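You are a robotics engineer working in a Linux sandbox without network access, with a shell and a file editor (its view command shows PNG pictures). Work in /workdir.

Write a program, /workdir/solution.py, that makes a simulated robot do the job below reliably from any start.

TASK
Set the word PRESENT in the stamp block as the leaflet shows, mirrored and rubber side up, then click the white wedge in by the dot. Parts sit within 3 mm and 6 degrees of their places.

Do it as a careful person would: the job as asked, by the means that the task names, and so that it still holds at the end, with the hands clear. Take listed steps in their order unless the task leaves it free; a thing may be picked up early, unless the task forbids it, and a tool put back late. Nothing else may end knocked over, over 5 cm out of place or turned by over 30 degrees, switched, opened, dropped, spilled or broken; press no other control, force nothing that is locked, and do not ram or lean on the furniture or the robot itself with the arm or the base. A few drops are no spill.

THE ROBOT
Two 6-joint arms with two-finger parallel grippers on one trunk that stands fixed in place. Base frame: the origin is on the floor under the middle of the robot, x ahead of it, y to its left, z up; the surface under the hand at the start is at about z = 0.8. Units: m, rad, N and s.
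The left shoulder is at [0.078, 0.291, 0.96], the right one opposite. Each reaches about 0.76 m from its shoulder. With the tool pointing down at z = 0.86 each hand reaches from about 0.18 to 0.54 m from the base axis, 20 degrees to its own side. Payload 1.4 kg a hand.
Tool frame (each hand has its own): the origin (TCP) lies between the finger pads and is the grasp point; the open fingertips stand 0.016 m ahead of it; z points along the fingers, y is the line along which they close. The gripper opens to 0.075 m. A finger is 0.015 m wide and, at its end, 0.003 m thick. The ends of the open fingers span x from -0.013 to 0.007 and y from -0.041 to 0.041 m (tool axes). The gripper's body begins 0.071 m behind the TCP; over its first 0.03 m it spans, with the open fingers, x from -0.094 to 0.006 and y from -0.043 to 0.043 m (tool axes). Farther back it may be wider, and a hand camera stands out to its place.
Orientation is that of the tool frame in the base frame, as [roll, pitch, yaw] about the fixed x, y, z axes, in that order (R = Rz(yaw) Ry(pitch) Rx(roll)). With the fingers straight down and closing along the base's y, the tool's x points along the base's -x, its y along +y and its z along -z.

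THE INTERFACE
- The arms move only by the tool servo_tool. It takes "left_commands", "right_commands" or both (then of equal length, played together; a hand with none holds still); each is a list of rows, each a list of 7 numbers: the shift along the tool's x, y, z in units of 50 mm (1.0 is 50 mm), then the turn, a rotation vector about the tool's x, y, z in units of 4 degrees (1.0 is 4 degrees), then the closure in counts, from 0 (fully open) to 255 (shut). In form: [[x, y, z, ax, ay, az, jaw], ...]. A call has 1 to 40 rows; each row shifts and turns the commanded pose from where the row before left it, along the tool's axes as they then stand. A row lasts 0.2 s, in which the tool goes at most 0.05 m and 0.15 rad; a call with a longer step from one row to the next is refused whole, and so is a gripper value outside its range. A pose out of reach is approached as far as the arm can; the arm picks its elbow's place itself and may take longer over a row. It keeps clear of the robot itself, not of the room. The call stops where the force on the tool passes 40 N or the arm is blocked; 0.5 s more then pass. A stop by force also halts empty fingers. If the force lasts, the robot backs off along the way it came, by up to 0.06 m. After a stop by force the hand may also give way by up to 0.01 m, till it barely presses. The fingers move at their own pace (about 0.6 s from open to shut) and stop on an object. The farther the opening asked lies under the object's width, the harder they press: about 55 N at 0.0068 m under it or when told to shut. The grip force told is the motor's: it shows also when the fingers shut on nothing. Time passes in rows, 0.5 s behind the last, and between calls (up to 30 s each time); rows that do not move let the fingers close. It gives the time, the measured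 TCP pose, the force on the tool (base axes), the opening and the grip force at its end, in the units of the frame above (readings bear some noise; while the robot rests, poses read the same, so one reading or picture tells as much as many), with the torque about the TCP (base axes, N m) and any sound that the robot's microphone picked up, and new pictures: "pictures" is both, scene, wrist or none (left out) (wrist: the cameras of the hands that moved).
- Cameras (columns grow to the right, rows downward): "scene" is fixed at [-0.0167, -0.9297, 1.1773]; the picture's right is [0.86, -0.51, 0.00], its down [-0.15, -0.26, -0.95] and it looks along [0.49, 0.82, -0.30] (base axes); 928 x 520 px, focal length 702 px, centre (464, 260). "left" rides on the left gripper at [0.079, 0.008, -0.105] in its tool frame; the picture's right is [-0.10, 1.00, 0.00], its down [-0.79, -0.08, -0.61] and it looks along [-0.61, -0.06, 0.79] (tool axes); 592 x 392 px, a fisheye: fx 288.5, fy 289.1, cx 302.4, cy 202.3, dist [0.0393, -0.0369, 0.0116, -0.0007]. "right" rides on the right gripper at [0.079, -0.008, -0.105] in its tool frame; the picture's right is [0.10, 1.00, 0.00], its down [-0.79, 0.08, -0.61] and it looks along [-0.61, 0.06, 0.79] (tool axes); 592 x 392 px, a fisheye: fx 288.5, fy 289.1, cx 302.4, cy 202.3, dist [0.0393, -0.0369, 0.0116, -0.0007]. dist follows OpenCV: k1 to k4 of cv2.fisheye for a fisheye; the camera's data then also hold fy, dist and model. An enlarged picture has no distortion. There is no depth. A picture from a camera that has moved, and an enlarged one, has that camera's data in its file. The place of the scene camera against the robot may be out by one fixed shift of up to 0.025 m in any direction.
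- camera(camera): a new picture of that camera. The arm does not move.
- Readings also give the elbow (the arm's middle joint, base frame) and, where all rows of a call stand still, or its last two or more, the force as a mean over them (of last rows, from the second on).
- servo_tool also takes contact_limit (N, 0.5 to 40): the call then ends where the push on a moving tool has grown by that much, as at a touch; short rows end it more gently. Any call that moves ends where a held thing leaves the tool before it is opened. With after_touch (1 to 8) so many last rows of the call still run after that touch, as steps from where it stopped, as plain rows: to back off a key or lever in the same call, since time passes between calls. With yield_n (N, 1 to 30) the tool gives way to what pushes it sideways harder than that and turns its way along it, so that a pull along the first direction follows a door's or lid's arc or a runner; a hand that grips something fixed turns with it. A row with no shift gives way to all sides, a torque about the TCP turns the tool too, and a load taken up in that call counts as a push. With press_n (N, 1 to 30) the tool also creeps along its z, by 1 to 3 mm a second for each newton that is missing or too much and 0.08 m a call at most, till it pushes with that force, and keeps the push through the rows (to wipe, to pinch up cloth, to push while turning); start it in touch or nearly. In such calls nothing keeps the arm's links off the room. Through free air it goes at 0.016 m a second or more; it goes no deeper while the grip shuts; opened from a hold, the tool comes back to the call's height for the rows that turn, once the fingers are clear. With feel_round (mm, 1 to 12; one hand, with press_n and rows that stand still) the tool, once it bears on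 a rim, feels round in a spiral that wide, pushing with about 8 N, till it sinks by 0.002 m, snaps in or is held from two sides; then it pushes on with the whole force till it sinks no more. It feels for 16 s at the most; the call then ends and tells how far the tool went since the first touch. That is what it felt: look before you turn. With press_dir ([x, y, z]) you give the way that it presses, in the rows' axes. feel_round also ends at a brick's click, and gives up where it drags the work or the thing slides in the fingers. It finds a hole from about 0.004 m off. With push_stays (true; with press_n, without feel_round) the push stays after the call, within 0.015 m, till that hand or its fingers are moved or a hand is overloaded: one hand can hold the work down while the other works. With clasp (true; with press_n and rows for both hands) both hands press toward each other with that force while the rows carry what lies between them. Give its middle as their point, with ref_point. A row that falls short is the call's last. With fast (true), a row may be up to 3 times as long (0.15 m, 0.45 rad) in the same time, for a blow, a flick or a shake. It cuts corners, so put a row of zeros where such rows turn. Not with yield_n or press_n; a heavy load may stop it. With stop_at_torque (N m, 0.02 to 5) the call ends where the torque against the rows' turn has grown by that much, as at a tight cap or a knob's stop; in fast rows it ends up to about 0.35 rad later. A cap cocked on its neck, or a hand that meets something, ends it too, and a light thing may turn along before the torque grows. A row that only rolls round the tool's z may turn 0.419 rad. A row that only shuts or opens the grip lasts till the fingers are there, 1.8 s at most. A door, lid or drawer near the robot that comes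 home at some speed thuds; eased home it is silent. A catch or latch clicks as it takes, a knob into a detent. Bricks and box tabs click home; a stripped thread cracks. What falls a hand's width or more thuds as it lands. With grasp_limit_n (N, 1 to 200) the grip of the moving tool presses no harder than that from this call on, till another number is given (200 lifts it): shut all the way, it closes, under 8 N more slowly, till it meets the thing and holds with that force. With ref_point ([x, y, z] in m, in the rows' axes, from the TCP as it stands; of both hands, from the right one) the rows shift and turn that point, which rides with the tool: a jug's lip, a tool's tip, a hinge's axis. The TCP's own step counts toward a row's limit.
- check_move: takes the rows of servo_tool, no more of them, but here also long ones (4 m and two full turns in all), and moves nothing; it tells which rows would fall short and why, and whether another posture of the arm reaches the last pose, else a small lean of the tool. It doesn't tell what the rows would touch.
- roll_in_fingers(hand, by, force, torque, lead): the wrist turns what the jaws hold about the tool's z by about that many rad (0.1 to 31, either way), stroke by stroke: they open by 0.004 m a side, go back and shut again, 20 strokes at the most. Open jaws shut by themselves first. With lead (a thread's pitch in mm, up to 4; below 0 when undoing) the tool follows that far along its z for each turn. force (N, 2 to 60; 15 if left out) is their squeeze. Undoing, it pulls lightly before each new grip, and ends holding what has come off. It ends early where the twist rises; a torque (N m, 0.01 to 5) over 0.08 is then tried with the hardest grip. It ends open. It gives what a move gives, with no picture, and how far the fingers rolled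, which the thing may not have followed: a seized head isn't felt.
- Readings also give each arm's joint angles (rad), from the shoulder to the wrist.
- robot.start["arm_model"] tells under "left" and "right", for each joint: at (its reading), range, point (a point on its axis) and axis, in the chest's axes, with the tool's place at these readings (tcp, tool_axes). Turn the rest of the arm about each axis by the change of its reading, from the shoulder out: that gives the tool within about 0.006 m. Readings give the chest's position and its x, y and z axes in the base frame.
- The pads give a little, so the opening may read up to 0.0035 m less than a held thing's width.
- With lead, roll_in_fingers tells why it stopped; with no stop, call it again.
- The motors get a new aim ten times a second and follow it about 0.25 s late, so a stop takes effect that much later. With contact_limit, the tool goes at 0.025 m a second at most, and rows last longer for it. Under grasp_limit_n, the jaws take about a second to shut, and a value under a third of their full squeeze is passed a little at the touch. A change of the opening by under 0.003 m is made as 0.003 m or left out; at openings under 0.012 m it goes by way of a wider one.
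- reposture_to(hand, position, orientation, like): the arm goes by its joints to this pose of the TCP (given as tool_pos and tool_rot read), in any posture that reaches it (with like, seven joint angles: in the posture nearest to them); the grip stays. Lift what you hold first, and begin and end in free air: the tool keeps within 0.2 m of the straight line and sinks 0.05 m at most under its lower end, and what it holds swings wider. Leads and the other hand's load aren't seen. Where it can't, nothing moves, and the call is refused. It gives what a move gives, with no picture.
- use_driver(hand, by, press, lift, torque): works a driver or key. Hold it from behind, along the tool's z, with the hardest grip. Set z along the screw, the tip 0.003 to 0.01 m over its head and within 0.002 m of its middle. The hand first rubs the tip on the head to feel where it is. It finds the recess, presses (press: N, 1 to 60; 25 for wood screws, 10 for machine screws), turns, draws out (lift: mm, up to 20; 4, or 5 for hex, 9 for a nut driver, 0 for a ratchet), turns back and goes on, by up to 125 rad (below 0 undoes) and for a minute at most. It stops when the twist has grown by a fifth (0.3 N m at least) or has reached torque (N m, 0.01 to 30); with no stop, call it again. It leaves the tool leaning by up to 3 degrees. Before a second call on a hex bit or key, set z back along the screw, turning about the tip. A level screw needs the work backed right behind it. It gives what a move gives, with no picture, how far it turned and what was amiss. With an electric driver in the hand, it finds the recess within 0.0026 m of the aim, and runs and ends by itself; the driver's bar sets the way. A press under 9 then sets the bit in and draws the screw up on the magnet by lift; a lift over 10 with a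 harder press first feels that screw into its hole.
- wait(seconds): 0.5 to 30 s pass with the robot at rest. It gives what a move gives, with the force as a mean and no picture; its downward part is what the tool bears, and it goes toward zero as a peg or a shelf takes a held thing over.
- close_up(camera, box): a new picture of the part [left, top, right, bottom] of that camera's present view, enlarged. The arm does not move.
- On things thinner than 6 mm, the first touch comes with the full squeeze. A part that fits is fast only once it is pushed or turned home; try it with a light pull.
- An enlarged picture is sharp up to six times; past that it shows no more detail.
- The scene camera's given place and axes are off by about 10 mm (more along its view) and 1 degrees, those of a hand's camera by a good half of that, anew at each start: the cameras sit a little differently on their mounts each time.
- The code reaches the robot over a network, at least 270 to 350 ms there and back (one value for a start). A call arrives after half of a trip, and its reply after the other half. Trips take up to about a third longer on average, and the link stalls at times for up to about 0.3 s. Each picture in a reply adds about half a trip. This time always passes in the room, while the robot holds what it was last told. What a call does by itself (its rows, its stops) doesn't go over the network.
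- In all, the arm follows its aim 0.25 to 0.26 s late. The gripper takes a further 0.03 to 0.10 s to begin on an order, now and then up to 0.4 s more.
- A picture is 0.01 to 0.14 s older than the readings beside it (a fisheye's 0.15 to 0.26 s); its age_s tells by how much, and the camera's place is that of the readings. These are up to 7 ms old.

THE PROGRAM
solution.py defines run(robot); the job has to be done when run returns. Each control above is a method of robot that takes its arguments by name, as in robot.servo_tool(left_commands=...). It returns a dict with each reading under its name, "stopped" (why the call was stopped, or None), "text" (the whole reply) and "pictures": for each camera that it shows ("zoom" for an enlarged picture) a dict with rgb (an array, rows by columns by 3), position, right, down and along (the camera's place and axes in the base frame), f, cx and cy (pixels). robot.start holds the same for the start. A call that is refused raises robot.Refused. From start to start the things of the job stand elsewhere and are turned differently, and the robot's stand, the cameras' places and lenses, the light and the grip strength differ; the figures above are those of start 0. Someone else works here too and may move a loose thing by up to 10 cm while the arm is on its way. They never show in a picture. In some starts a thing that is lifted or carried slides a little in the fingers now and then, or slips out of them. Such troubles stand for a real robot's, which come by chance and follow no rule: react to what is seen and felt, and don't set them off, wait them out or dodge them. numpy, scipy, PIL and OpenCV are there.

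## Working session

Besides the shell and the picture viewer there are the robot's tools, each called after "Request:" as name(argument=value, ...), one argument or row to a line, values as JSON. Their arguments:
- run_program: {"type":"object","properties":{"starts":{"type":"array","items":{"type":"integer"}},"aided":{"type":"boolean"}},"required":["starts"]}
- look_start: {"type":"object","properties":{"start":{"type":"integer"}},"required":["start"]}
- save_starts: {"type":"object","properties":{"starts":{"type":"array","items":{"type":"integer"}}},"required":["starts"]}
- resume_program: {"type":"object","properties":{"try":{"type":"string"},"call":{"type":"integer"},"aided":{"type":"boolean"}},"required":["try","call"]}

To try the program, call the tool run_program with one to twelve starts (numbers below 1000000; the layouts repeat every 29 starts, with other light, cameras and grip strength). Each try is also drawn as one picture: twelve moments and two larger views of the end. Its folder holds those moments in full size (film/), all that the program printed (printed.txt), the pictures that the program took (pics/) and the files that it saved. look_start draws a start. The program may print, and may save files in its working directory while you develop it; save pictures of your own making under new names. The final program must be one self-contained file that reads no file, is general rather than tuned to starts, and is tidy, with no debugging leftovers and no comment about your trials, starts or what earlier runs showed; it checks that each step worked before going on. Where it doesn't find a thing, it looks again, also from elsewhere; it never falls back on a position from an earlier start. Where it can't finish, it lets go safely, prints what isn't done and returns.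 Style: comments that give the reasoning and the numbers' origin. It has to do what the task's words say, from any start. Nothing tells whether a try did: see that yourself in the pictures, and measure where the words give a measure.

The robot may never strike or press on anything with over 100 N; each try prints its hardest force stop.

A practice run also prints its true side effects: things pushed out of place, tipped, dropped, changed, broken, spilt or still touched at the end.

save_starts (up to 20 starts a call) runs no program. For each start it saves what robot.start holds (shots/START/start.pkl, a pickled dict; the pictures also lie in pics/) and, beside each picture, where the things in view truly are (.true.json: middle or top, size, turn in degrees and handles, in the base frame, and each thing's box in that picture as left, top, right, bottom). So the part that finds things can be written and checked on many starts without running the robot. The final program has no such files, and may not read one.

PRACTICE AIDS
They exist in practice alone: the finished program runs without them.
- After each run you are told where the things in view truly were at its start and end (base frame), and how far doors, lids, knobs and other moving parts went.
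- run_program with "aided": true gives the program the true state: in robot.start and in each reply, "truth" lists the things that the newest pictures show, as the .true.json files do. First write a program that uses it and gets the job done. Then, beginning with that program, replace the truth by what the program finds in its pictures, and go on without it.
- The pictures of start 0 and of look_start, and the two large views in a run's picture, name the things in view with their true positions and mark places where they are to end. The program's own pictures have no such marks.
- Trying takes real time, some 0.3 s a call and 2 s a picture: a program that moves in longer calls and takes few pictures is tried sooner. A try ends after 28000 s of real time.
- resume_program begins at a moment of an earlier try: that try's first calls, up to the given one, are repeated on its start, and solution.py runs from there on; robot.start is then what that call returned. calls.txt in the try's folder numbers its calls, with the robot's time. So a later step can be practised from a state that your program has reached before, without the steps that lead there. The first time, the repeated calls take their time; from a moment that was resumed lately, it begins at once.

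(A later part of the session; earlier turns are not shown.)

```bash
cd /workdir && sed -n 1,300p src/9_job.py
```

```text
# ---------------------------------------------------------------------------------------------
# Looking
# ---------------------------------------------------------------------------------------------

# Scores of merit(): in close-ups true poses get over 0.6 and false ones under 0.55; wide pictures
# show less, and what they suggest is always checked in a close-up before it is gripped.
SURE, LIKELY = 0.57, 0.48


class Bench:
    """What is known of the things on the table, and the looking that keeps it true."""

    def __init__(self, robot):
        self.hands = [Hand(robot, side) for side in SIDES]
        self.hand = self.hands[0]                  # the one at work; the other waits at home
        self.word = [Part(*entry) for entry in WORD]
        self.stamps, self.wedge = self.word[:-1], self.word[-1]
        self.parts = self.word + [Part(*entry) for entry in SPARES]
        self.leaflet = None
        self.ruled_out = []                        # colours and places that proved to be no part

    def others(self, part=None):
        return [other for other in self.parts if other.pose is not None and other is not part]

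    def solids(self, part=None):
        """What may hide this part: the block, the board, the leaflet and all other parts."""
        poses = [(other, other.pose) for other in self.others(part) if not other.lost]
        if self.hand.load and self.hand.load[0] is not part:
            poses.append((self.hand.load[0], self.hand.tool @ self.hand.load[1]))
        return FIXTURE.solids + [solid(sheet_corners(self.leaflet))] + [carried(T, [other.solid])[0] for other, T in poses]

    def room(self, part=None, hand=None):
        """All but this part. A lost one still counts where it was, in case it was only overlooked."""
        hand = hand or self.hand
        other = self.hands[hand is self.hands[0]]
        return Room(self.others(part), self.leaflet, hand.base, other.tool_at(other.home))

    def use(self, hand):
        if hand is not self.hand:
            self.hand.travel(self.hand.home, self.room())
            self.hand = hand

    # ----- The first look round

    def leave_start(self):
        """Brings both hands home, away from the leaflet's stand, which is as high as they are."""
        for hand in self.hands:
            hand.get_in_step()
            start = hand.reading
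            x, y, z = start[:3, 3]
            places = []
            if z < 0.95:
                # A low hand has the leaning sheet over it or before it, and steps out first.
                places = [(x, y + 0.11, z), (x - 0.1, y + 0.11, z + 0.1)] if x > 0.4 else [(x - 0.06, y, z)]
                places.append((min(x - 0.06, 0.28), places[-1][1], 1.03))
            hand.follow([ik(hand.side, pose(start[:3, :3], place)) for place in places] + [hand.home], 0.025)

    def calibrate(self, hand):
        """Finds the camera's true place on the gripper, against several backgrounds if need be."""
        mounts = []
        for shift in (None, (0, 0), (0.04, -0.08), (-0.03, -0.04), (0.04, 0)):
            if shift is None:
                picture = hand.robot.start["pictures"][hand.side]
            else:
                place = (shift[0], shift[1] * SIDES[hand.side], 0)
                hand.follow([ik(hand.side, pose(p=place) @ fk(hand.side, hand.home))])
                picture = hand.picture()
            mounts += [mount for mount in [fit_mount(picture, hand.side, hand.opening)] if mount is not None]
            if len(mounts) == 2:
                break
        if not mounts:
            raise Setback(f"the {hand.side} camera does not show the fingers clearly")
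        hand.mount = mounts[0] @ twist(untwist(inv(mounts[0]) @ mounts[-1]) / 2)

    def find_block(self, hand):
        """Looks for the block from one high place after another."""
        s = SIDES[hand.side]
        for x, y, yaw in ((0.33, 0.12, -25), (0.3, 0.03, -10), (0.27, 0.2, -10), (0.33, 0.18, -45), (0.27, 0.1, 0)):
            hand.follow([ik(hand.side, pose(attitude(yaw * s, 10), (x, y * s, 1.0)))])
            picture = hand.picture()
            for guess in guess_block(hand.view_of(picture)):
                hand.base = inv(guess)
                view = hand.view_of(picture)
                if hand.place(view, FIXTURE.solids):
                    return view
            hand.base = np.eye(4)
        raise Setback("the stamp block was not found")

    def survey(self):
        """Finds the cameras' places, the block and the leaflet."""
        self.leave_start()
        for hand in self.hands:
            self.calibrate(hand)
        left, right = self.hands
        views = [self.find_block(left)]
        # From its home the right hand sees the leaflet, and mostly the block too.
        right.base = twist(left.errors[6:12]) @ left.base
        views.append(right.look(FIXTURE.solids))
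        if not views[-1].placed:
            left.follow([left.home])
            right.base = np.eye(4)
            self.find_block(right)
            right.follow([right.home])
            views[-1] = right.look(FIXTURE.solids)
        for shift in ((0, 0.08, 0), (0.02, 0.14, 0.02), None):
            self.leaflet, match = find_leaflet(views)
            log("leaflet", self.leaflet[:2, 3], match)
            if match > 0.7 or shift is None:       # its drawings in full view give about 1.1
                break
            right.follow([ik(right.side, pose(p=shift) @ fk(right.side, right.home))])
            views.append(right.look(FIXTURE.solids))
            right.follow([right.home])
        self.notice(views[0])

    def look_round(self):
        """Finds the parts that show in two looks over the board."""
        for point in ((-0.05, 0.1, BOARD_Z), (-0.05, -0.13, BOARD_Z)):
            self.go_and_see(np.array(point), 0.27)
            self.examine(self.look())
        return True

    # ----- Looking for parts

    def go_and_see(self, point, distance, wanted=UP, seen_from=(), part=None):
        """Brings a camera to where it sees a point, or a part there, from about the wanted
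        direction, and from elsewhere than before."""
        yaws, tilts, offs = grid(np.arange(-120, 121, 15), np.arange(-35, 21, 5), (4, 12, 20)).T
        R = attitude(yaws, tilts)
        options = []
        for hand in self.hands:
            # The point is to show so many degrees above the picture's middle, where the fingers end.
            rays = (R @ hand.mount[:3, :3] @ rot(0, rad(offs)))[..., 2]
            room = self.room(hand=hand)
            for reach in distance * np.array([1, 1.2, 1.5]):
                eyes = point - reach * rays
                tools = pose(R, eyes - R @ hand.mount[:3, 3])
                q = hand.solve(tools)
                ok = np.flatnonzero(joint_room(q) > 0.06)
                ok = ok[hand.clearances(q[ok], room, FULL_OPENING).min(1, initial=1) > 0.02]
                # Seen from 20 degrees aside, a part shows its sides as well as its top.
                cost = ((np.arccos(-rays[ok] @ wanted) - rad(20)) / rad(20)) ** 2
                for eye in seen_from:
                    cost += 4 * ramp(norm(rays[ok] - unit(point - eye), axis=1), 0.6, 0.2)
                cost += 3 * hidden(point, eyes[ok], self.solids(part) if part else []) + 8 * hidden(point, eyes[ok], [room.sheet], 0.015)
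                block = apply(inv(tools[ok] @ hand.mount), grid([0], (-BLOCK_Y, 0, BLOCK_Y), [0]))
                slopes = block[..., :2] / block[..., 2:].clip(0.01)
                cost += 1 - ((np.abs(slopes[..., 0]) < 1.2) & (np.abs(slopes[..., 1] + 0.25) < 0.45)).mean(1)
                cost += 0.4 * norm(q[ok] - hand.joints, axis=1) + 0.7 * (hand is not self.hand) + 3 * (reach / distance - 1)
                options += [(c, hand, q[k]) for c, k in zip(cost, ok)]
        for _, hand, q in sorted(options, key=lambda option: option[0])[:48:4]:
            if hand.route(q, self.room(hand=hand), FULL_OPENING, 0.006):
                self.use(hand)
                hand.jaw = FULL_OPENING
                return hand.travel(q, self.room())
        raise Setback("no camera can be brought to see that place")

    def look(self):
        """A picture by the hand at work, from which all that is known is brought up to date."""
        view = self.hand.look(self.solids())
        if view.placed:
            self.notice(view)
        return view

    def notice(self, view):
        """Marks loose stamps that are no longer where they were as lost, and looks for the lost ones."""
        for part in self.others():
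            if part.lost or part.seated or not part.colour:
                continue
            solids, middle = self.solids(part), part.pose[:3, 3]
            if view.scale(middle) < 0.9 or view.sees(apply(part.pose, part.skin[::7]), solids).mean() < 0.6:
                continue
            likeness = view.likeness(sample(view.rgb, view.pixels(apply(part.pose, part.spots))), part.colour)
            if likeness[[BODY, RUBBER]].max(0).mean() < 0.06:
                log("  gone", part.name, middle)
                part.lost = True
            elif view.scale(middle) > 1.35 * part.detail:
                self.adopt([part], view, [middle])
        lost = [part for part in self.parts if part.lost and part.colour]
        spots = colour_spots(view, {part.colour for part in lost}) if lost else {}
        for part in lost:
            self.adopt([part], view, spots[part.colour])

    def is_open(self, part, place):
        """Whether a place is neither another part's nor ruled out for this one."""
        taken = [other.pose[:3, 3] for other in self.others(part) if not other.lost]
        taken += [spot for colour, spot in self.ruled_out if colour == part.colour]
        if self.hand.load:
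            taken.append((self.hand.tool @ self.hand.load[1])[:3, 3])
        on_block = (np.abs(place[:2]) < (BLOCK_X, BLOCK_Y)).all()
        return all(norm(place - spot) > 0.013 for spot in taken) and (part in self.word or not on_block)

    def adopt(self, parts, view, places, least=LIKELY):
        """Takes the best pose that any of these parts has near any of the places, if it is good enough."""
        found = [(*locate(view, part, place, 15, self.solids(part))[0], part)
                 for part, place in product(parts, places) if self.is_open(part, place)]
        found = [(score, T, part) for score, T, part in found if score > least and self.is_open(part, T[:3, 3])]
        if found:
            score, T, part = ranked(found)[0]
            part.pose, part.detail, part.lost = T, view.scale(T[:3, 3]), False
            log("  adopt", part.name, "%.2f" % score, describe(T, part))

    def examine(self, view, on_paper=False):
        """Checks in close-ups what might be a lost part. On the board the wedge shows as a pale
        patch, as does a stamp from straight above; on the white paper it shows by its edges alone."""
        colours = sorted({part.colour for part in self.parts if part.lost and part.colour}) + [None]
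        spots = colour_spots(view, colours)
        if on_paper:
            strip = outline(rectangle(BOARD_X + 0.022, BOARD_Y + 0.022, TABLE_Z + 0.008, BOARD_MID), 0.033)[:, :3]
            strip = strip[view.sees(strip, self.solids()) & (norm(strip - view.eye, axis=1) < 0.3)]
            found = ranked(locate(view, self.wedge, place, 24, self.solids())[0] for place in strip)
            log("  paper", [("%.2f" % score, (T[:2, 3] * 1e3).round()) for score, T in found[:4]])
            spots[None] = [*spots[None], *[T[:3, 3] for score, T in found if score > LIKELY and self.is_open(self.wedge, T[:3, 3])][:3]]
        for colour, places in spots.items():
            for place in places:
                parts = [part for part in self.parts if part.lost and colour in (None, part.colour) and self.is_open(part, place)]
                if parts:
                    self.adopt(parts, self.hand.enlarge(view, place, 0.075), [place], SURE)

    def search(self, part):
        """Looks where the part was last, then over the board and the table round it, until
        something like it turns up."""
        places = [(0.06, -0.13), (-0.1, -0.16), (0.06, 0.02), (-0.12, 0.0), (-0.1, 0.17), (0.04, 0.17), (0, -0.25)]
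        for distance in (0.23, 0.19, 0.3):
            for x, y in [part.pose[:2, 3]] + places if part.pose is not None else places:
                self.go_and_see(np.array([x, y, BOARD_Z]), distance)
                view = self.look()
                if part.lost:
                    self.examine(view, on_paper=part is self.wedge)
                if not part.lost:
                    return
            # It may have been ruled out wrongly, or been taken for another part.
            self.ruled_out.clear()
            for other in self.parts:
                other.lost = not other.seated
        raise Setback(f"the {part.name} was not found")

    def inspect(self, part):
        """Finds how a part lies, in close-ups from as many sides as it takes to be sure."""
        zooms, earlier = [], []
        for _ in range(9):
            if part.lost:
                zooms, earlier = [], []
                self.search(part)
            before = part.pose[:3, 3]
            wanted = unit(UP + 0.8 * part.pose[:3, 2] * bool(part.colour))
            self.go_and_see(before, 0.17, wanted, [zoom.eye for zoom in zooms], part)
            view = self.look()
            if norm(part.pose[:3, 3] - before) > 0.025:             # it has turned up elsewhere
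                zooms, earlier = [], []
                continue
            zooms.append(self.hand.enlarge(view, part.pose[:3, 3], 0.075))
            solids = self.solids(part)
            found = locate(zooms[-1], part, part.pose[:3, 3], 14, solids)
            if earlier:                            # no two views agree to the millimetre, so each judges alone
                found = distinct(part, [(np.mean([locate_near(zoom, part, T, solids)[0] for zoom in zooms]), T)
                                        for _, T in found[:4] + earlier])
            (score, T), (rival, _), earlier = *found[:2], found[:3]
            log("inspect", part.name, self.hand.side, "%.2f rival %.2f" % (score, rival), describe(T, part), show(zooms[-1], part, T))
            if score > LIKELY:
                part.pose, part.detail, part.lost = T, zooms[-1].scale(T[:3, 3]), False
            if score > SURE and (view.placed and score > rival + 0.08 or len(zooms) == 3):
                return
            if score < LIKELY or len(zooms) == 3:
                self.ruled_out.append((part.colour, before))
                part.lost = True
        raise Setback(f"the {part.name} could not be made out")


# ---------------------------------------------------------------------------------------------
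# The job
# ---------------------------------------------------------------------------------------------

class Job(Bench):
    """Takes the parts to the slot, one after the other."""

    # ----- Taking and putting down

    def check_place(self, part):
        """Refines a part's pose from where the hand stands, just before it is gripped."""
        before = part.pose
        view, solids = self.look(), self.solids(part)
        if view.sees(apply(before, part.skin), solids).mean() < 0.5:
            log("check", part.name, "hidden")
            return                                 # hidden from here; the grip will tell
        zoom = self.hand.enlarge(view, before[:3, 3], 0.06)
        score, T = locate_near(zoom, part, before, solids)
        log("check", part.name, "%.2f" % score, "%.1f" % (difference(part, T, before) * 1e3), describe(T, part), show(zoom, part, T))
        if score < LIKELY:
            raise Setback(f"the {part.name} is not as it was")
        part.pose, part.lost = T, False

    def check_load(self):
        """Finds how the held part sits in the fingers now. False if the picture does not tell."""
        hand = self.hand
        part, held = hand.load
        view = self.look()
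        if hand.is_empty():
            raise Setback(f"the {part.name} has slipped out")
        zoom = hand.enlarge(view, (hand.tool @ held)[:3, 3], 0.06)
        score, now = locate_held(zoom, part, hand.tool, held, self.solids(part))
```

```bash
cd /workdir && sed -n 300,600p src/9_job.py
```

```text
        score, now = locate_held(zoom, part, hand.tool, held, self.solids(part))
        log("load", part.name, "%.2f" % score, ((now - held)[:3, 3] * 1e3).round(1), (untwist(now @ inv(held))[4] * 1e3).round(), describe(hand.tool @ now, part), show(zoom, part, hand.tool @ now))
        if score > 0.45:
            hand.load = (part, now)
        return score > 0.45

    def check_room(self, tool, part=None, load=None):
        """Makes sure that the hand still fits at a pose: things may have been moved meanwhile."""
        hand = self.hand
        q = hand.solve(tool)
        opening = hand.opening if hand.load else hand.jaw
        if joint_room(q) < -0.02 or hand.clearances(q, self.room(part), opening, load).min() < -0.004:
            raise Setback("the hand no longer fits where it was to go")

    def pick(self, part):
        """Takes the part with the first grasp of the best plan for it, and gives that plan."""
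        plan = Plan(self.hands, part, self.entry_of(part), [self.room(part, hand) for hand in self.hands])
        hand = plan.hand
        part.tried.append((hand, plan.tool()[:3, :3]))
        self.use(hand)
        hand.jaw = plan.width + SPARE_OPENING
        hand.travel(hand.solve(pose(p=plan.approach) @ plan.tool()), self.room())
        self.check_place(part)
        self.check_room(plan.tool(), part)
        hand.straight(pose(p=0.75 * plan.approach) @ plan.tool())
        hand.straight(plan.tool())
        self.check_place(part)
        hand.settle(plan.tool(), 0.002)
        hand.set_jaw(0.0)
        log("grip", part.name, "%.1f of %.1f" % (hand.opening * 1e3, plan.width * 1e3), hand.reply[hand.side + "_grip_force"])
        # The pads centre the part, and turn its faces parallel to them unless they hold it by its
        # edges. They give by up to 3.5 mm.
        held = inv(hand.tool) @ part.pose
        held[1, 3] = 0
        side = 2 * part.half[np.abs(held[1, :3]).argmax()]
        if not (side if plan.square else 2 * part.half.min()) - 0.0045 < hand.opening < plan.width + 0.002:
            raise Setback(f"the grip on the {part.name} missed")
        if plan.square or hand.opening < side + 0.001:
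            held = flattened(held, np.array([0, 1, 0]))
        hand.load, part.pose = (part, held), None
        hand.rise(0.03, self.room())
        self.check_load()
        part.tried.clear()
        return plan

    def release(self):
        """Notes that the held part now lies below the hand."""
        (part, held), self.hand.load = self.hand.load, None
        part.pose, part.detail = part.settled(flattened(self.hand.tool @ held)), 0
        return part

    def let_go(self):
        """Opens the fingers a little and draws them up."""
        hand = self.hand
        room = self.room(self.release() if hand.load else None)
        hand.set_jaw(hand.opening + 0.012)
        hand.rise(0.035, room)

    def carry(self, T):
        hand = self.hand
        hand.travel(hand.solve(T @ inv(hand.load[1])), self.room())

    def put_down(self, T):
        hand = self.hand
        self.carry(pose(p=0.022 * UP) @ T)
        tool = T @ inv(hand.load[1])               # a slip in the fingers must not turn the hand
        self.check_load()
        part, held = hand.load
        tool = part.settled(tool @ held) @ inv(held)
        self.check_room(tool, load=hand.load)
        hand.straight(tool, free=False)
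        hand.settle(tool, (0.005, 0.005, 0.002), free=False)
        self.let_go()

    def recover(self):
        """Frees the hand: what it still holds goes down where there is room."""
        hand = self.hand
        for attempt in range(6):
            try:
                if hand.load and hand.is_empty():
                    self.release().lost = True
                if not hand.load:
                    return self.let_go()
                hand.rise(0.025, self.room())
                self.check_load()
                (part, held), room = hand.load, self.room()
                tips = Rotation.from_rotvec(np.outer(rad([0, 90, -90]), hand.tool[:3, 1])).as_matrix()
                faces = np.array([flattened(pose(R) @ hand.tool @ held)[:3, :3] for R in tips])
                R = (rot(2, rad(np.arange(0, 360, 15)))[:, None] @ faces).reshape(-1, 1, 3, 3)
                poses = part.settled(pose(R, free_places(room)).reshape(-1, 4, 4))
                costs = hand.strain(poses @ inv(held), room, hand.opening + 0.01) + poses[:, 2, 2] * -0.5
                return self.put_down(poses[np.argsort(costs)[3 * attempt]])
            except Setback:
                log("RECOVER")
                continue
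        if hand.load:                              # no better place can be reached: straight down
            part, held = hand.load
            hand.straight(part.settled(hand.tool @ held) @ inv(held), free=False)
        self.let_go()

    # ----- The slot

    def place_of(self, part):
        """The y of a part's middle in the finished row."""
        widths = [2 * other.half[0] for other in self.word[:self.word.index(part)]]
        return SLOT_Y - sum(widths) - part.half[0]

    def entry_of(self, part):
        """The y at which a part goes in: a little short of the row, or midway in what is left."""
        end = min([SLOT_Y] + [other.pose[1, 3] - other.half[0] for other in self.stamps if other.seated])
        return end - part.half[0] - min(INSERT_GAP, (end + SLOT_Y) / 2 - part.half[0])

    def stands_in_row(self, part):
        """Whether the part stands in the slot the right way round, near enough for the next to
        push it home. The wedge need not be down yet."""
        x, y, z = part.pose[:3, 3]
        upright = min(difference(part, part.pose, pose(goal[:3, :3], part.pose[:3, 3])) for goal in slot_poses(part, 0))
        return upright < 0.003 and abs(x) < 0.003 and abs(y - self.place_of(part)) < 0.005 and z < part.half[2] - 0.003

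    def seat(self, part):
        """Notes that the part is in the row, and has pushed the earlier ones along."""
        part.seated, part.lost = True, False
        short = np.clip(self.place_of(part) - part.pose[1, 3] - 0.002, 0, None)
        for other in self.stamps[:self.word.index(part) + 1]:
            y = max(self.place_of(other) - short, -1 if other is part else other.pose[1, 3])
            other.pose = pose(rot(2, -np.pi / 2), (0, y, SLOT_Z + other.half[2]))

    def insert(self, goal):
        """Lowers the held part into the slot at goal, and slides a stamp up to the row."""
        hand, part = self.hand, self.hand.load[0]
        aside = np.zeros(3)

        def foot():
            return apply(hand.tool @ hand.load[1], [-part.half[2] * UP])[0]

        def move_foot(y, z, free):
            hand.straight(pose(goal[:3, :3], aside + (0, y, z + part.half[2])) @ inv(hand.load[1]), 0.006, free)

        def check():
            if not self.check_load():
                raise Setback(f"the {part.name} cannot be made out in the fingers")
            self.check_room(goal @ inv(hand.load[1]))

        entry = goal[1, 3]
        self.carry(pose(p=(INSERT_DEPTH + 0.024) * UP) @ goal)
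        check()
        move_foot(entry, 0.019, True)              # lined up while still above the row's letters
        move_foot(entry, 0.005, bool(part.colour))
        # The slot's play and the foot's chamfer take in about 1.2 mm of error, and the arm scatters
        # by nearly as much. So it tries lightly, and lifts off again if the part stops on the rim.
        for attempt in range(10):
            if attempt % 3 == 0:
                check()
            move_foot(entry, -INSERT_DEPTH, False)
            if foot()[2] < -0.0025:
                check()
            log("down", ((foot() - (0, entry, 0)) * 1e3).round(1), (aside * 1e3).round(1), np.degrees(untwist(hand.tool @ hand.load[1] @ inv(goal))[3:]).round(1), hand.reply[hand.side + "_force"])
            if foot()[2] < -0.0025:
                break
            aside[:2] = (aside - 0.35 * (foot() - (0, entry, 0)))[:2].clip(-0.0025, 0.0025)
            move_foot(entry, max(foot()[2], 0) + 0.005, bool(part.colour))
        else:
            raise Setback(f"the {part.name} does not go into the slot")
        aside[1] = 0
        for push in (0.004, 0.007, 0.01) * bool(part.colour):
            move_foot(self.place_of(part) + push, -INSERT_DEPTH, False)
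            lag = self.place_of(part) + push - foot()[1]
            log("slid", push, "lag %.1f" % (lag * 1e3), hand.reply[hand.side + "_force"])
            if lag > 0.003:                        # more than in free air: it has met the row
                break
        y = min(foot()[1], self.place_of(part))
        self.let_go()
        part.pose, part.detail = pose(goal[:3, :3], (0, y, SLOT_Z + part.half[2])), np.inf
        for either in self.hands:
            either.doubt_base()

    def check_seat(self, part, view):
        """Whether a close-up from that view shows the part standing in the row as it was put."""
        zoom, solids = self.hand.enlarge(view, part.pose[:3, 3], 0.07), self.solids(part)
        starts = [pose(p=(0, shift, 0)) @ part.pose for shift in (0, -0.003, 0.003, -0.006, 0.006)]
        prior = firmness((0.001, 0.01, 0.0005 if part.colour else 0.003, 0.01, 0.01, 0.03))
        poses = [fit_part(zoom, part, start, lambda _: start, prior, solids) for start in starts]
        score, T = ranked((merit(zoom, part, T, solids), T) for T in poses)[0]
        rival = max(other for other, A in locate(zoom, part, T[:3, 3], 10, solids) if difference(part, A, T) > 0.005)
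        log("seat", part.name, "%.2f rival %.2f" % (score, rival), describe(T, part), show(zoom, part, T))
        part.pose = T
        # The slot hides the wedge's foot, and the little that shows suits other poses nearly as well.
        clear = score > max(SURE, rival) if part.colour else score > max(LIKELY, rival - 0.05)
        return clear and self.stands_in_row(part)

    def look_over(self):
        """The parts of the word that a look at the whole row does not show in their places."""
        self.go_and_see(np.zeros(3), 0.19)
        view = self.look()
        return [part for part in self.word if not self.check_seat(part, view)]

    # ----- The steps. Each tells whether it is through, and is repeated until it is.

    def advance(self, part):
        """Brings the part one grasp nearer to its place in the row."""
        self.inspect(part)
        if not self.stands_in_row(part):
            plan = self.pick(part)
            cost, direct, T = plan.destination(self.hand.load[1], self.room())
            log("destination", "%.2f" % cost, direct, describe(T), "tilt %.0f" % tilt_of((T @ inv(self.hand.load[1]))[:3, :3]))
            if not np.isfinite(cost):
                raise Setback(f"the {part.name} sits badly in the fingers")
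            if not direct:
                self.put_down(T)
                return False
            self.insert(T)
            if not self.check_seat(part, self.look()):
                return False
        self.seat(part)
        return True

    def take_out(self, part):
        """Lays a part from the row back on the board."""
        part.seated = False
        self.inspect(part)
        if ground(part.pose[:3, 3]) > CLEAT_Z:
            self.pick(part)
            self.recover()
        return ground(part.pose[:3, 3]) <= CLEAT_Z

    def set_row(self):
        """Sets the stamps in the leaflet's order, then the wedge, and looks the row over. If a
        part is amiss by then, those after it come out again."""
        for part in self.word:
            if not part.seated:
                self.persist(self.advance, part)
        for part in self.look_over():
            part.seated = False
            self.inspect(part)
            if not self.stands_in_row(part):
                for later in self.word[:self.word.index(part):-1]:
                    self.persist(self.take_out, later)
                return False
            part.seated = True
        return True

    def lock(self):
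        """Makes sure of the row, and presses on the wedge with the shut fingertips until it clicks."""
        self.persist(self.set_row, tries=3)
        wedge = self.wedge
        R = attitude(*grid(np.arange(-180, 180, 15), (0, -5, 5), [0]).T[:2])
        top = np.array([0, self.place_of(wedge) - 0.001, SLOT_Z + 2 * wedge.half[2]])
        tools = pose(R, top - R @ [0, 0, 0.016])
        costs = np.array([hand.strain(tools, self.room(wedge, hand), 0.0) + 0.7 * (hand is not self.hand)
                          + np.abs(tilt_of(R)) / 5 + 1.5 * repeats(wedge.tried, hand, R) for hand in self.hands])
        which, best = np.unravel_index(costs.argmin(), costs.shape)
        hand, tool = self.hands[which], tools[best]
        wedge.tried.append((hand, R[best]))
        log("press", costs.min(), hand.side, describe(tool))
        self.use(hand)
        hand.jaw = 0.0
        hand.travel(hand.solve(pose(p=0.025 * UP) @ tool), self.room())
        self.look()
        hand.straight(pose(p=0.008 * UP) @ tool)
        self.look()
        hand.settle(pose(p=0.008 * UP) @ tool, (0.002, 0.0015, 0.004))
        for force in (16, 23, 30):                 # push fits take 6 to 30 N
            hand.send([hand.command] * 12, press_n=force)
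            log("pressed", force, apply(hand.tool, [[0, 0, 0.016]])[0] * 1e3, hand.reply[hand.side + "_force"], hand.reply.get("heard"))
            if hand.clicked:
                break
        # The soft arm's aim now lies some 3 cm below the tool, so the first rise only ends the push.
        for _ in range(2):
            hand.rest()
            hand.rise(0.04, self.room())
        return any(hand.clicked for hand in self.hands)

    def persist(self, step, *arguments, tries=14):
        trouble = "it did not come out right"
        for _ in range(tries):
            try:
                if step(*arguments):
                    return
            except Setback as setback:
                log("SETBACK", setback)
                trouble = setback
                self.recover()
        raise Setback(trouble)


def run(robot):
    job = Job(robot)
    try:
        job.survey()
        job.persist(job.look_round, tries=3)
        job.persist(job.lock, tries=5)
        doubtful = [part.name for part in job.look_over()]
        print("PRESENT is set, and the wedge has clicked in.", *(f"The last look is unclear on the {name}." for name in doubtful))
    except Setback as setback:
        missing = [stamp.name for stamp in job.stamps if not stamp.seated]
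        print(f"Not done: {setback}. Not in place: {', '.join(missing + ['wedge'])}.")
    try:
        if job.leaflet is not None:
            job.hand.travel(job.hand.home, job.room())
    except Setback as setback:
        print(f"The hand stays where it is: {setback}.")
```

```bash
cd /workdir && cat a1.py a2.py a3.py; cat build.py; cat rec.py | head -80; grep -h -A0 "press" runs/012_start*/log.txt | head -90
```

```text
import rec,sys,numpy as np
d,a,b=sys.argv[1],int(sys.argv[2]),int(sys.argv[3])
L=rec.load('runs/'+d)
for n in range(a,min(b+1,len(L))):
    name,kw,r=L[n]
    tr=r.get('truth') or []
    w=[t for t in tr if t['name'] in('locking wedge','stamp block') or t['name'].startswith('teal')]
    s='left' if any('left' in str(k) for k in kw) or kw.get('camera')=='left' or kw.get('hand')=='left' else 'right'
    print(n,name,{k:(len(v) if isinstance(v,list) and 'comm' in k else v) for k,v in kw.items() if k not in('box','like','position','orientation')},r.get(s+'_tool_pos'),r.get(s+'_force'),r.get('heard',''),' | '.join('%s %s y%s t%s'%(t['name'][:6],t['centre'],t['yaw'],t['tilt']) for t in w) if r.get('pictures') and name=='camera' else '')
import rec,sys,glob,pickle,numpy as np,sol
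from sol import *
def jac(side,q):
    T=fk(side,q+1e-6*np.eye(6)); T0=fk(side,q)
    return np.c_[(T[:,:3,3]-T0[:3,3]),Rotation.from_matrix(T[:,:3,:3]@T0[:3,:3].T).as_rotvec()].T/1e-6
D=[];P=[]
for d in sorted(glob.glob('runs/012_*')+glob.glob('runs/011_*')):
    cmd={'left':None,'right':None}
    f=open(d+'/rec.pkl','rb'); n=-1
    while True:
        try: name,kw,r=pickle.load(f)
        except Exception: break
        n+=1
        if 'refused' in r: continue
        if name=='reposture_to':
            cmd[kw['hand']]=pose(Rotation.from_euler('xyz',kw['orientation']).as_matrix(),kw['position'])
        if name=='servo_tool':
            s='left' if 'left_commands' in kw else 'right'
            if cmd[s] is not None:
                for row in kw[s+'_commands']: cmd[s]=cmd[s]@twist(np.r_[np.array(row[:3])*.05,rad(np.array(row[3:6])*4)])
            if r['stopped'] or 'out of reach' in r['text']: cmd[s]=None
            if cmd[s] is not None:
                q=ik(s,pose(Rotation.from_euler('xyz',r[s+'_tool_rot']).as_matrix(),r[s+'_tool_pos']))
                tau=jac(s,q).T@np.r_[r[s+'_force'],r[s+'_torque']]
                if 'press_n' in kw: P.append((d,n,s,cmd[s].copy(),q,tau,r[s+'_force'],r[s+'_torque'],kw['press_n']))
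                else: D.append((d,ik(s,cmd[s])-q,tau))
            if 'press_n' in kw and (kw['press_n']==30 or r.get('heard')): cmd[s]=None
pickle.dump((D,P),open('stiff.pkl','wb'))
e=np.array([x[1] for x in D]);t=np.array([x[2] for x in D]); print(len(D))
for j in range(6):
    ok=np.abs(e[:,j])<.06; A=np.c_[e[ok,j],np.ones(ok.sum())]; k=np.linalg.lstsq(A,t[ok,j],rcond=None)[0]
    print(j,k,'res',(t[ok,j]-A@k).std(),'corr',np.corrcoef(e[ok,j],t[ok,j])[0,1])
for d in sorted({x[0] for x in D}):
    e=np.array([x[1] for x in D if x[0]==d]);t=np.array([x[2] for x in D if x[0]==d])
    print(d,np.array([np.polyfit(e[:,j],t[:,j],1)[0] for j in range(6)]).round(1))
import pickle,numpy as np,sol,devlog
from sol import *
D,P=pickle.load(open('stiff.pkl','rb'))
for d,n,s,cmd,q,tau,F,M,pn in P:
    print(d[5:],n,s[0],pn,'F',np.array(F),'M',np.array(M),'tau',tau.round(2),'q-q0',((q-ik(s,cmd))*1e3).round(),'dq/10mm',((ik(s,cmd@pose(p=(0,0,.01)))-ik(s,cmd))*1e3).round(), 'q',q.round(1))
import glob,sys,re
s='\n\n'.join(open(f).read().rstrip('\n')+'\n' for f in sorted(glob.glob('/workdir/src/*.py')))
open('/workdir/sol.py','w').write(s+'\nfrom devlog import log,describe,show\n')
def strip(s):
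    out=[];depth=0
    for l in s.split('\n'):
        if depth or l.lstrip().startswith('log('):
            depth+=l.count('(')-l.count(')'); continue
        out.append(l)
    return '\n'.join(out)
if 'final' in sys.argv: open('/workdir/solution.py','w').write(strip(s))
if 'dev' in sys.argv:
    open('/workdir/solution.py','w').write(s+"\nimport sys\nsys.path.insert(0,'/workdir')\nfrom devlog import log,describe,show\nimport rec,devlog\ndevlog.S=globals()\nrun=rec.wrap(run)\n")
"""dev wrapper: logs every call+reply (pictures by file reference) and redirects prints to log.txt"""
import pickle,sys,os,glob,time,numpy as np,cv2,traceback
NOW=[0,0.]; TRUE={}; LIMIT=[1300]
STD=('stopped','text','t','truth','pictures','taken')
def note(r):
    if 'truth' in r and r.get('pictures'):
        TRUE['all']=r['truth']
        for t in r['truth']:
            if t['name']=='stamp block': TRUE['B']=(np.array(t['centre'])+[0,0,.012],t['yaw'])
    odd={k:v for k,v in r.items() if k not in STD and not k.startswith(('left_','right_','chest','head pan','stops so')) and 'times; it' not in k and 'joints allow' not in k}
    if odd or r.get('stopped'): print('[%d] ODD'%NOW[0],r.get('stopped'),odd)
class Rec:
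    def __init__(s,robot):
        s._r=robot; s.start=robot.start; s.Refused=robot.Refused; s._f=open('rec.pkl','wb'); s._n=0; s.n=0
        s._dump('start',{},robot.start)
    def _dump(s,name,kw,r):
        r=dict(r); pics={}
        for k,p in r.get('pictures',{}).items():
            p=dict(p); p['rgb']=cv2.imencode('.png',p['rgb'],[cv2.IMWRITE_PNG_COMPRESSION,1])[1]; pics[k]=p
        r['pictures']=pics
        pickle.dump((name,kw,r),s._f); s._f.flush()
    def note(s,**kw): pickle.dump(('note',kw,{'pictures':{}}),s._f)
    def __getattr__(s,name):
        f=getattr(s._r,name)
        def g(**kw):
            s.n+=1
            try: r=f(**kw)
            except s.Refused as e:
                s._dump(name,kw,{'refused':str(e)}); print('REFUSED',name,e); raise
            NOW[0]=s.n; NOW[1]=r.get('t',NOW[1]); s._dump(name,kw,r); note(r)
            if NOW[1]>LIMIT[0]: raise RuntimeError('dev time limit')
            return r
        return g
def load(d):
    out=[]
    with open(d+'/rec.pkl','rb') as f:
        while True:
            try: out.append(pickle.load(f))
            except Exception: break
    return out
def decode(r):
    r=dict(r); r['pictures']={k:dict(p,rgb=cv2.imdecode(p['rgb'],1)) for k,p in r['pictures'].items()}; return r
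def wrap(fn):
    def run(robot):
        out=sys.stdout; sys.stdout=open('log.txt','w',buffering=1); t=time.time(); c=time.process_time()
        try: fn(Rec(robot))
        except Exception: traceback.print_exc(file=sys.stdout); print(traceback.format_exc()[-600:],file=out)
        finally:
            print('real %.0f s, cpu %.0f s, %d MB'%(time.time()-t,time.process_time()-c,__import__('resource').getrusage(0).ru_maxrss/1e3)); sys.stdout.close(); sys.stdout=out
            print(''.join(open('log.txt').readlines()[-2:])[-300:])
    return run

class Replay:
    """plays a recorded try back to the program"""
    class Refused(Exception): pass
    class End(BaseException): pass
    def __init__(s,d,stop=10**9):
        s.L=[x for x in load(d) if x[0]!='note']; s.start=decode(s.L[0][2]); s.n=0; s.stop=stop
    def __getattr__(s,name):
        def g(**kw):
            s.n+=1
            if s.n>=len(s.L) or s.n>s.stop: raise s.End('end')
            n,k,r=s.L[s.n]
            if n!=name: raise s.End('diverged at %d: %s for %s'%(s.n,name,n))
            if 'refused' in r: raise s.Refused(r['refused'])
            NOW[0]=s.n; NOW[1]=r.get('t',NOW[1]); note(r); return decode(r)
        return g
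[452 811] press 2.6551808150624923 right (0.0 -62.8 26.9) yaw 90 tilt 175
--
[458 830] pressed 16 [  1.997 -58.407  12.643] [2.5, -2.0, 12.1] None
[459 833] pressed 23 [  2.591 -57.426  11.144] [-1.1, -5.0, 20.4] None
[460 837] pressed 30 [  3.125 -56.049  10.318] [-5.5, -7.8, 26.0] None
--
[473 845] press 2.03040945311965 right (-1.0 -60.4 26.9) yaw -45 tilt 175
--
[478 872] pressed 16 [  0.198 -62.091  10.881] [-0.7, 3.1, 15.9] None
[479 875] pressed 23 [  1.005 -62.222   9.521] [-4.4, 2.3, 19.8] None
[480 878] pressed 30 [  0.959 -62.28    8.236] [-8.2, 2.3, 28.3] None
--
[361 555] press 0.323439397671802 right (-0.0 -61.4 27.0) yaw 150 tilt 180
--
[366 574] pressed 16 [ -0.023 -61.981  10.881] [2.4, 0.5, 14.2] snap
--
[347 589] press 0.33085053646390167 left (0.0 -61.4 27.0) yaw 45 tilt 180
--
[353 613] pressed 16 [  2.814 -64.525   9.155] [1.0, -2.9, 12.8] None
[354 616] pressed 23 [  3.461 -65.19    6.644] [-3.0, -0.7, 20.3] None
[355 619] pressed 30 [  3.905 -65.724   4.57 ] [-7.7, 1.6, 28.6] None
--
[368 627] press 0.4349018800242692 left (-0.0 -61.4 27.0) yaw -150 tilt 180
--
[373 652] pressed 16 [  4.067 -67.333   8.88 ] [0.1, 1.1, 12.0] None
[374 655] pressed 23 [  3.476 -69.242   7.283] [1.4, -0.3, 19.5] None
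[375 658] pressed 30 [  3.309 -70.295   5.105] [-1.6, 3.1, 27.2] None
--
[388 667] press 0.6402259967825469 left (0.0 -61.4 27.0) yaw 75 tilt 180
--
[394 691] pressed 16 [  2.156 -64.047   9.564] [2.7, -4.8, 13.5] snap
--
[381 613] press 1.2598895649465354 right (-1.4 -61.4 26.9) yaw 180 tilt 175
--
[386 629] pressed 16 [ -0.329 -59.995  10.799] [3.5, 1.6, 13.9] None
[387 632] pressed 23 [  0.24  -59.542   9.458] [-2.2, -0.5, 20.6] None
[388 636] pressed 30 [  1.174 -59.732   7.984] [-3.4, -0.5, 29.6] None
--
[401 643] press 0.5543323704441104 right (-0.0 -61.4 27.0) yaw 120 tilt 180
--
[408 667] pressed 16 [  4.119 -58.455  10.691] [2.4, -0.9, 12.9] None
[409 670] pressed 23 [  4.356 -58.394   9.218] [-1.8, -2.7, 20.8] None
[410 673] pressed 30 [  4.828 -58.307   7.707] [-2.5, -4.5, 28.4] None
--
[432 709] press 0.7650489530187721 right (-0.0 -61.4 27.0) yaw 90 tilt 180
--
[437 724] pressed 16 [  2.702 -59.707   9.965] [2.1, -2.2, 15.9] snap
--
[423 710] press 0.4299758904668336 right (-0.0 -61.4 27.0) yaw 150 tilt 180
--
[430 734] pressed 16 [  0.315 -57.642  10.583] [3.9, 0.3, 12.1] None
[431 737] pressed 23 [  0.301 -57.051   9.009] [0.4, -3.3, 21.1] None
[432 740] pressed 30 [  0.6   -56.884   7.308] [-0.9, -4.4, 28.4] None
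--
[445 748] press 1.170499458784561 right (-1.4 -61.4 26.9) yaw 180 tilt 175
--
[451 770] pressed 16 [  3.216 -57.055  10.618] [3.5, 2.8, 13.4] None
[452 773] pressed 23 [  3.97  -55.888   9.184] [-1.7, -0.5, 21.0] None
[453 777] pressed 30 [  4.207 -54.518   7.848] [-2.1, -2.7, 28.3] None
--
[466 786] press 2.7767549747455975 right (-1.4 -61.4 26.9) yaw 180 tilt 175
--
[472 806] pressed 16 [  2.168 -57.934  10.878] [4.1, 3.1, 14.3] None
[473 809] pressed 23 [  3.515 -56.617   9.236] [1.9, 0.5, 20.4] None
[474 812] pressed 30 [  2.952 -55.053   7.707] [-2.0, -1.2, 28.4] None
--
[487 822] press 2.098928385144573 right (-0.0 -61.4 27.0) yaw 150 tilt 180
--
[492 841] pressed 16 [  1.278 -60.039   9.766] [3.2, 0.8, 12.7] snap
--
[440 718] press 1.8009836734152151 left (-1.2 -62.1 26.9) yaw 30 tilt 175
--
[445 737] pressed 16 [  4.02  -61.86   10.603] [0.3, -3.2, 13.3] snap
--
[442 748] press inf left (0.0 -61.4 27.0) yaw 0 tilt 180
--
[457 783] press inf left (0.0 -61.4 27.0) yaw 0 tilt 180
--
[523 944] press inf left (0.0 -61.4 27.0) yaw 0 tilt 180
--
[362 581] press 0.2585072933992762 right (-0.0 -61.4 27.0) yaw 165 tilt 180
--
[369 608] pressed 16 [ -0.133 -61.239   8.817] [4.8, -0.5, 13.2] snap
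--
[377 652] press 1.4121131230120738 left (-1.2 -62.1 26.9) yaw 30 tilt 175
--
[382 673] pressed 16 [  2.495 -61.007  10.969] [0.3, -1.9, 12.5] None
--
[383 676] pressed 23 [  2.866 -61.467   8.394] [-4.7, -0.9, 20.1] snap
--
```

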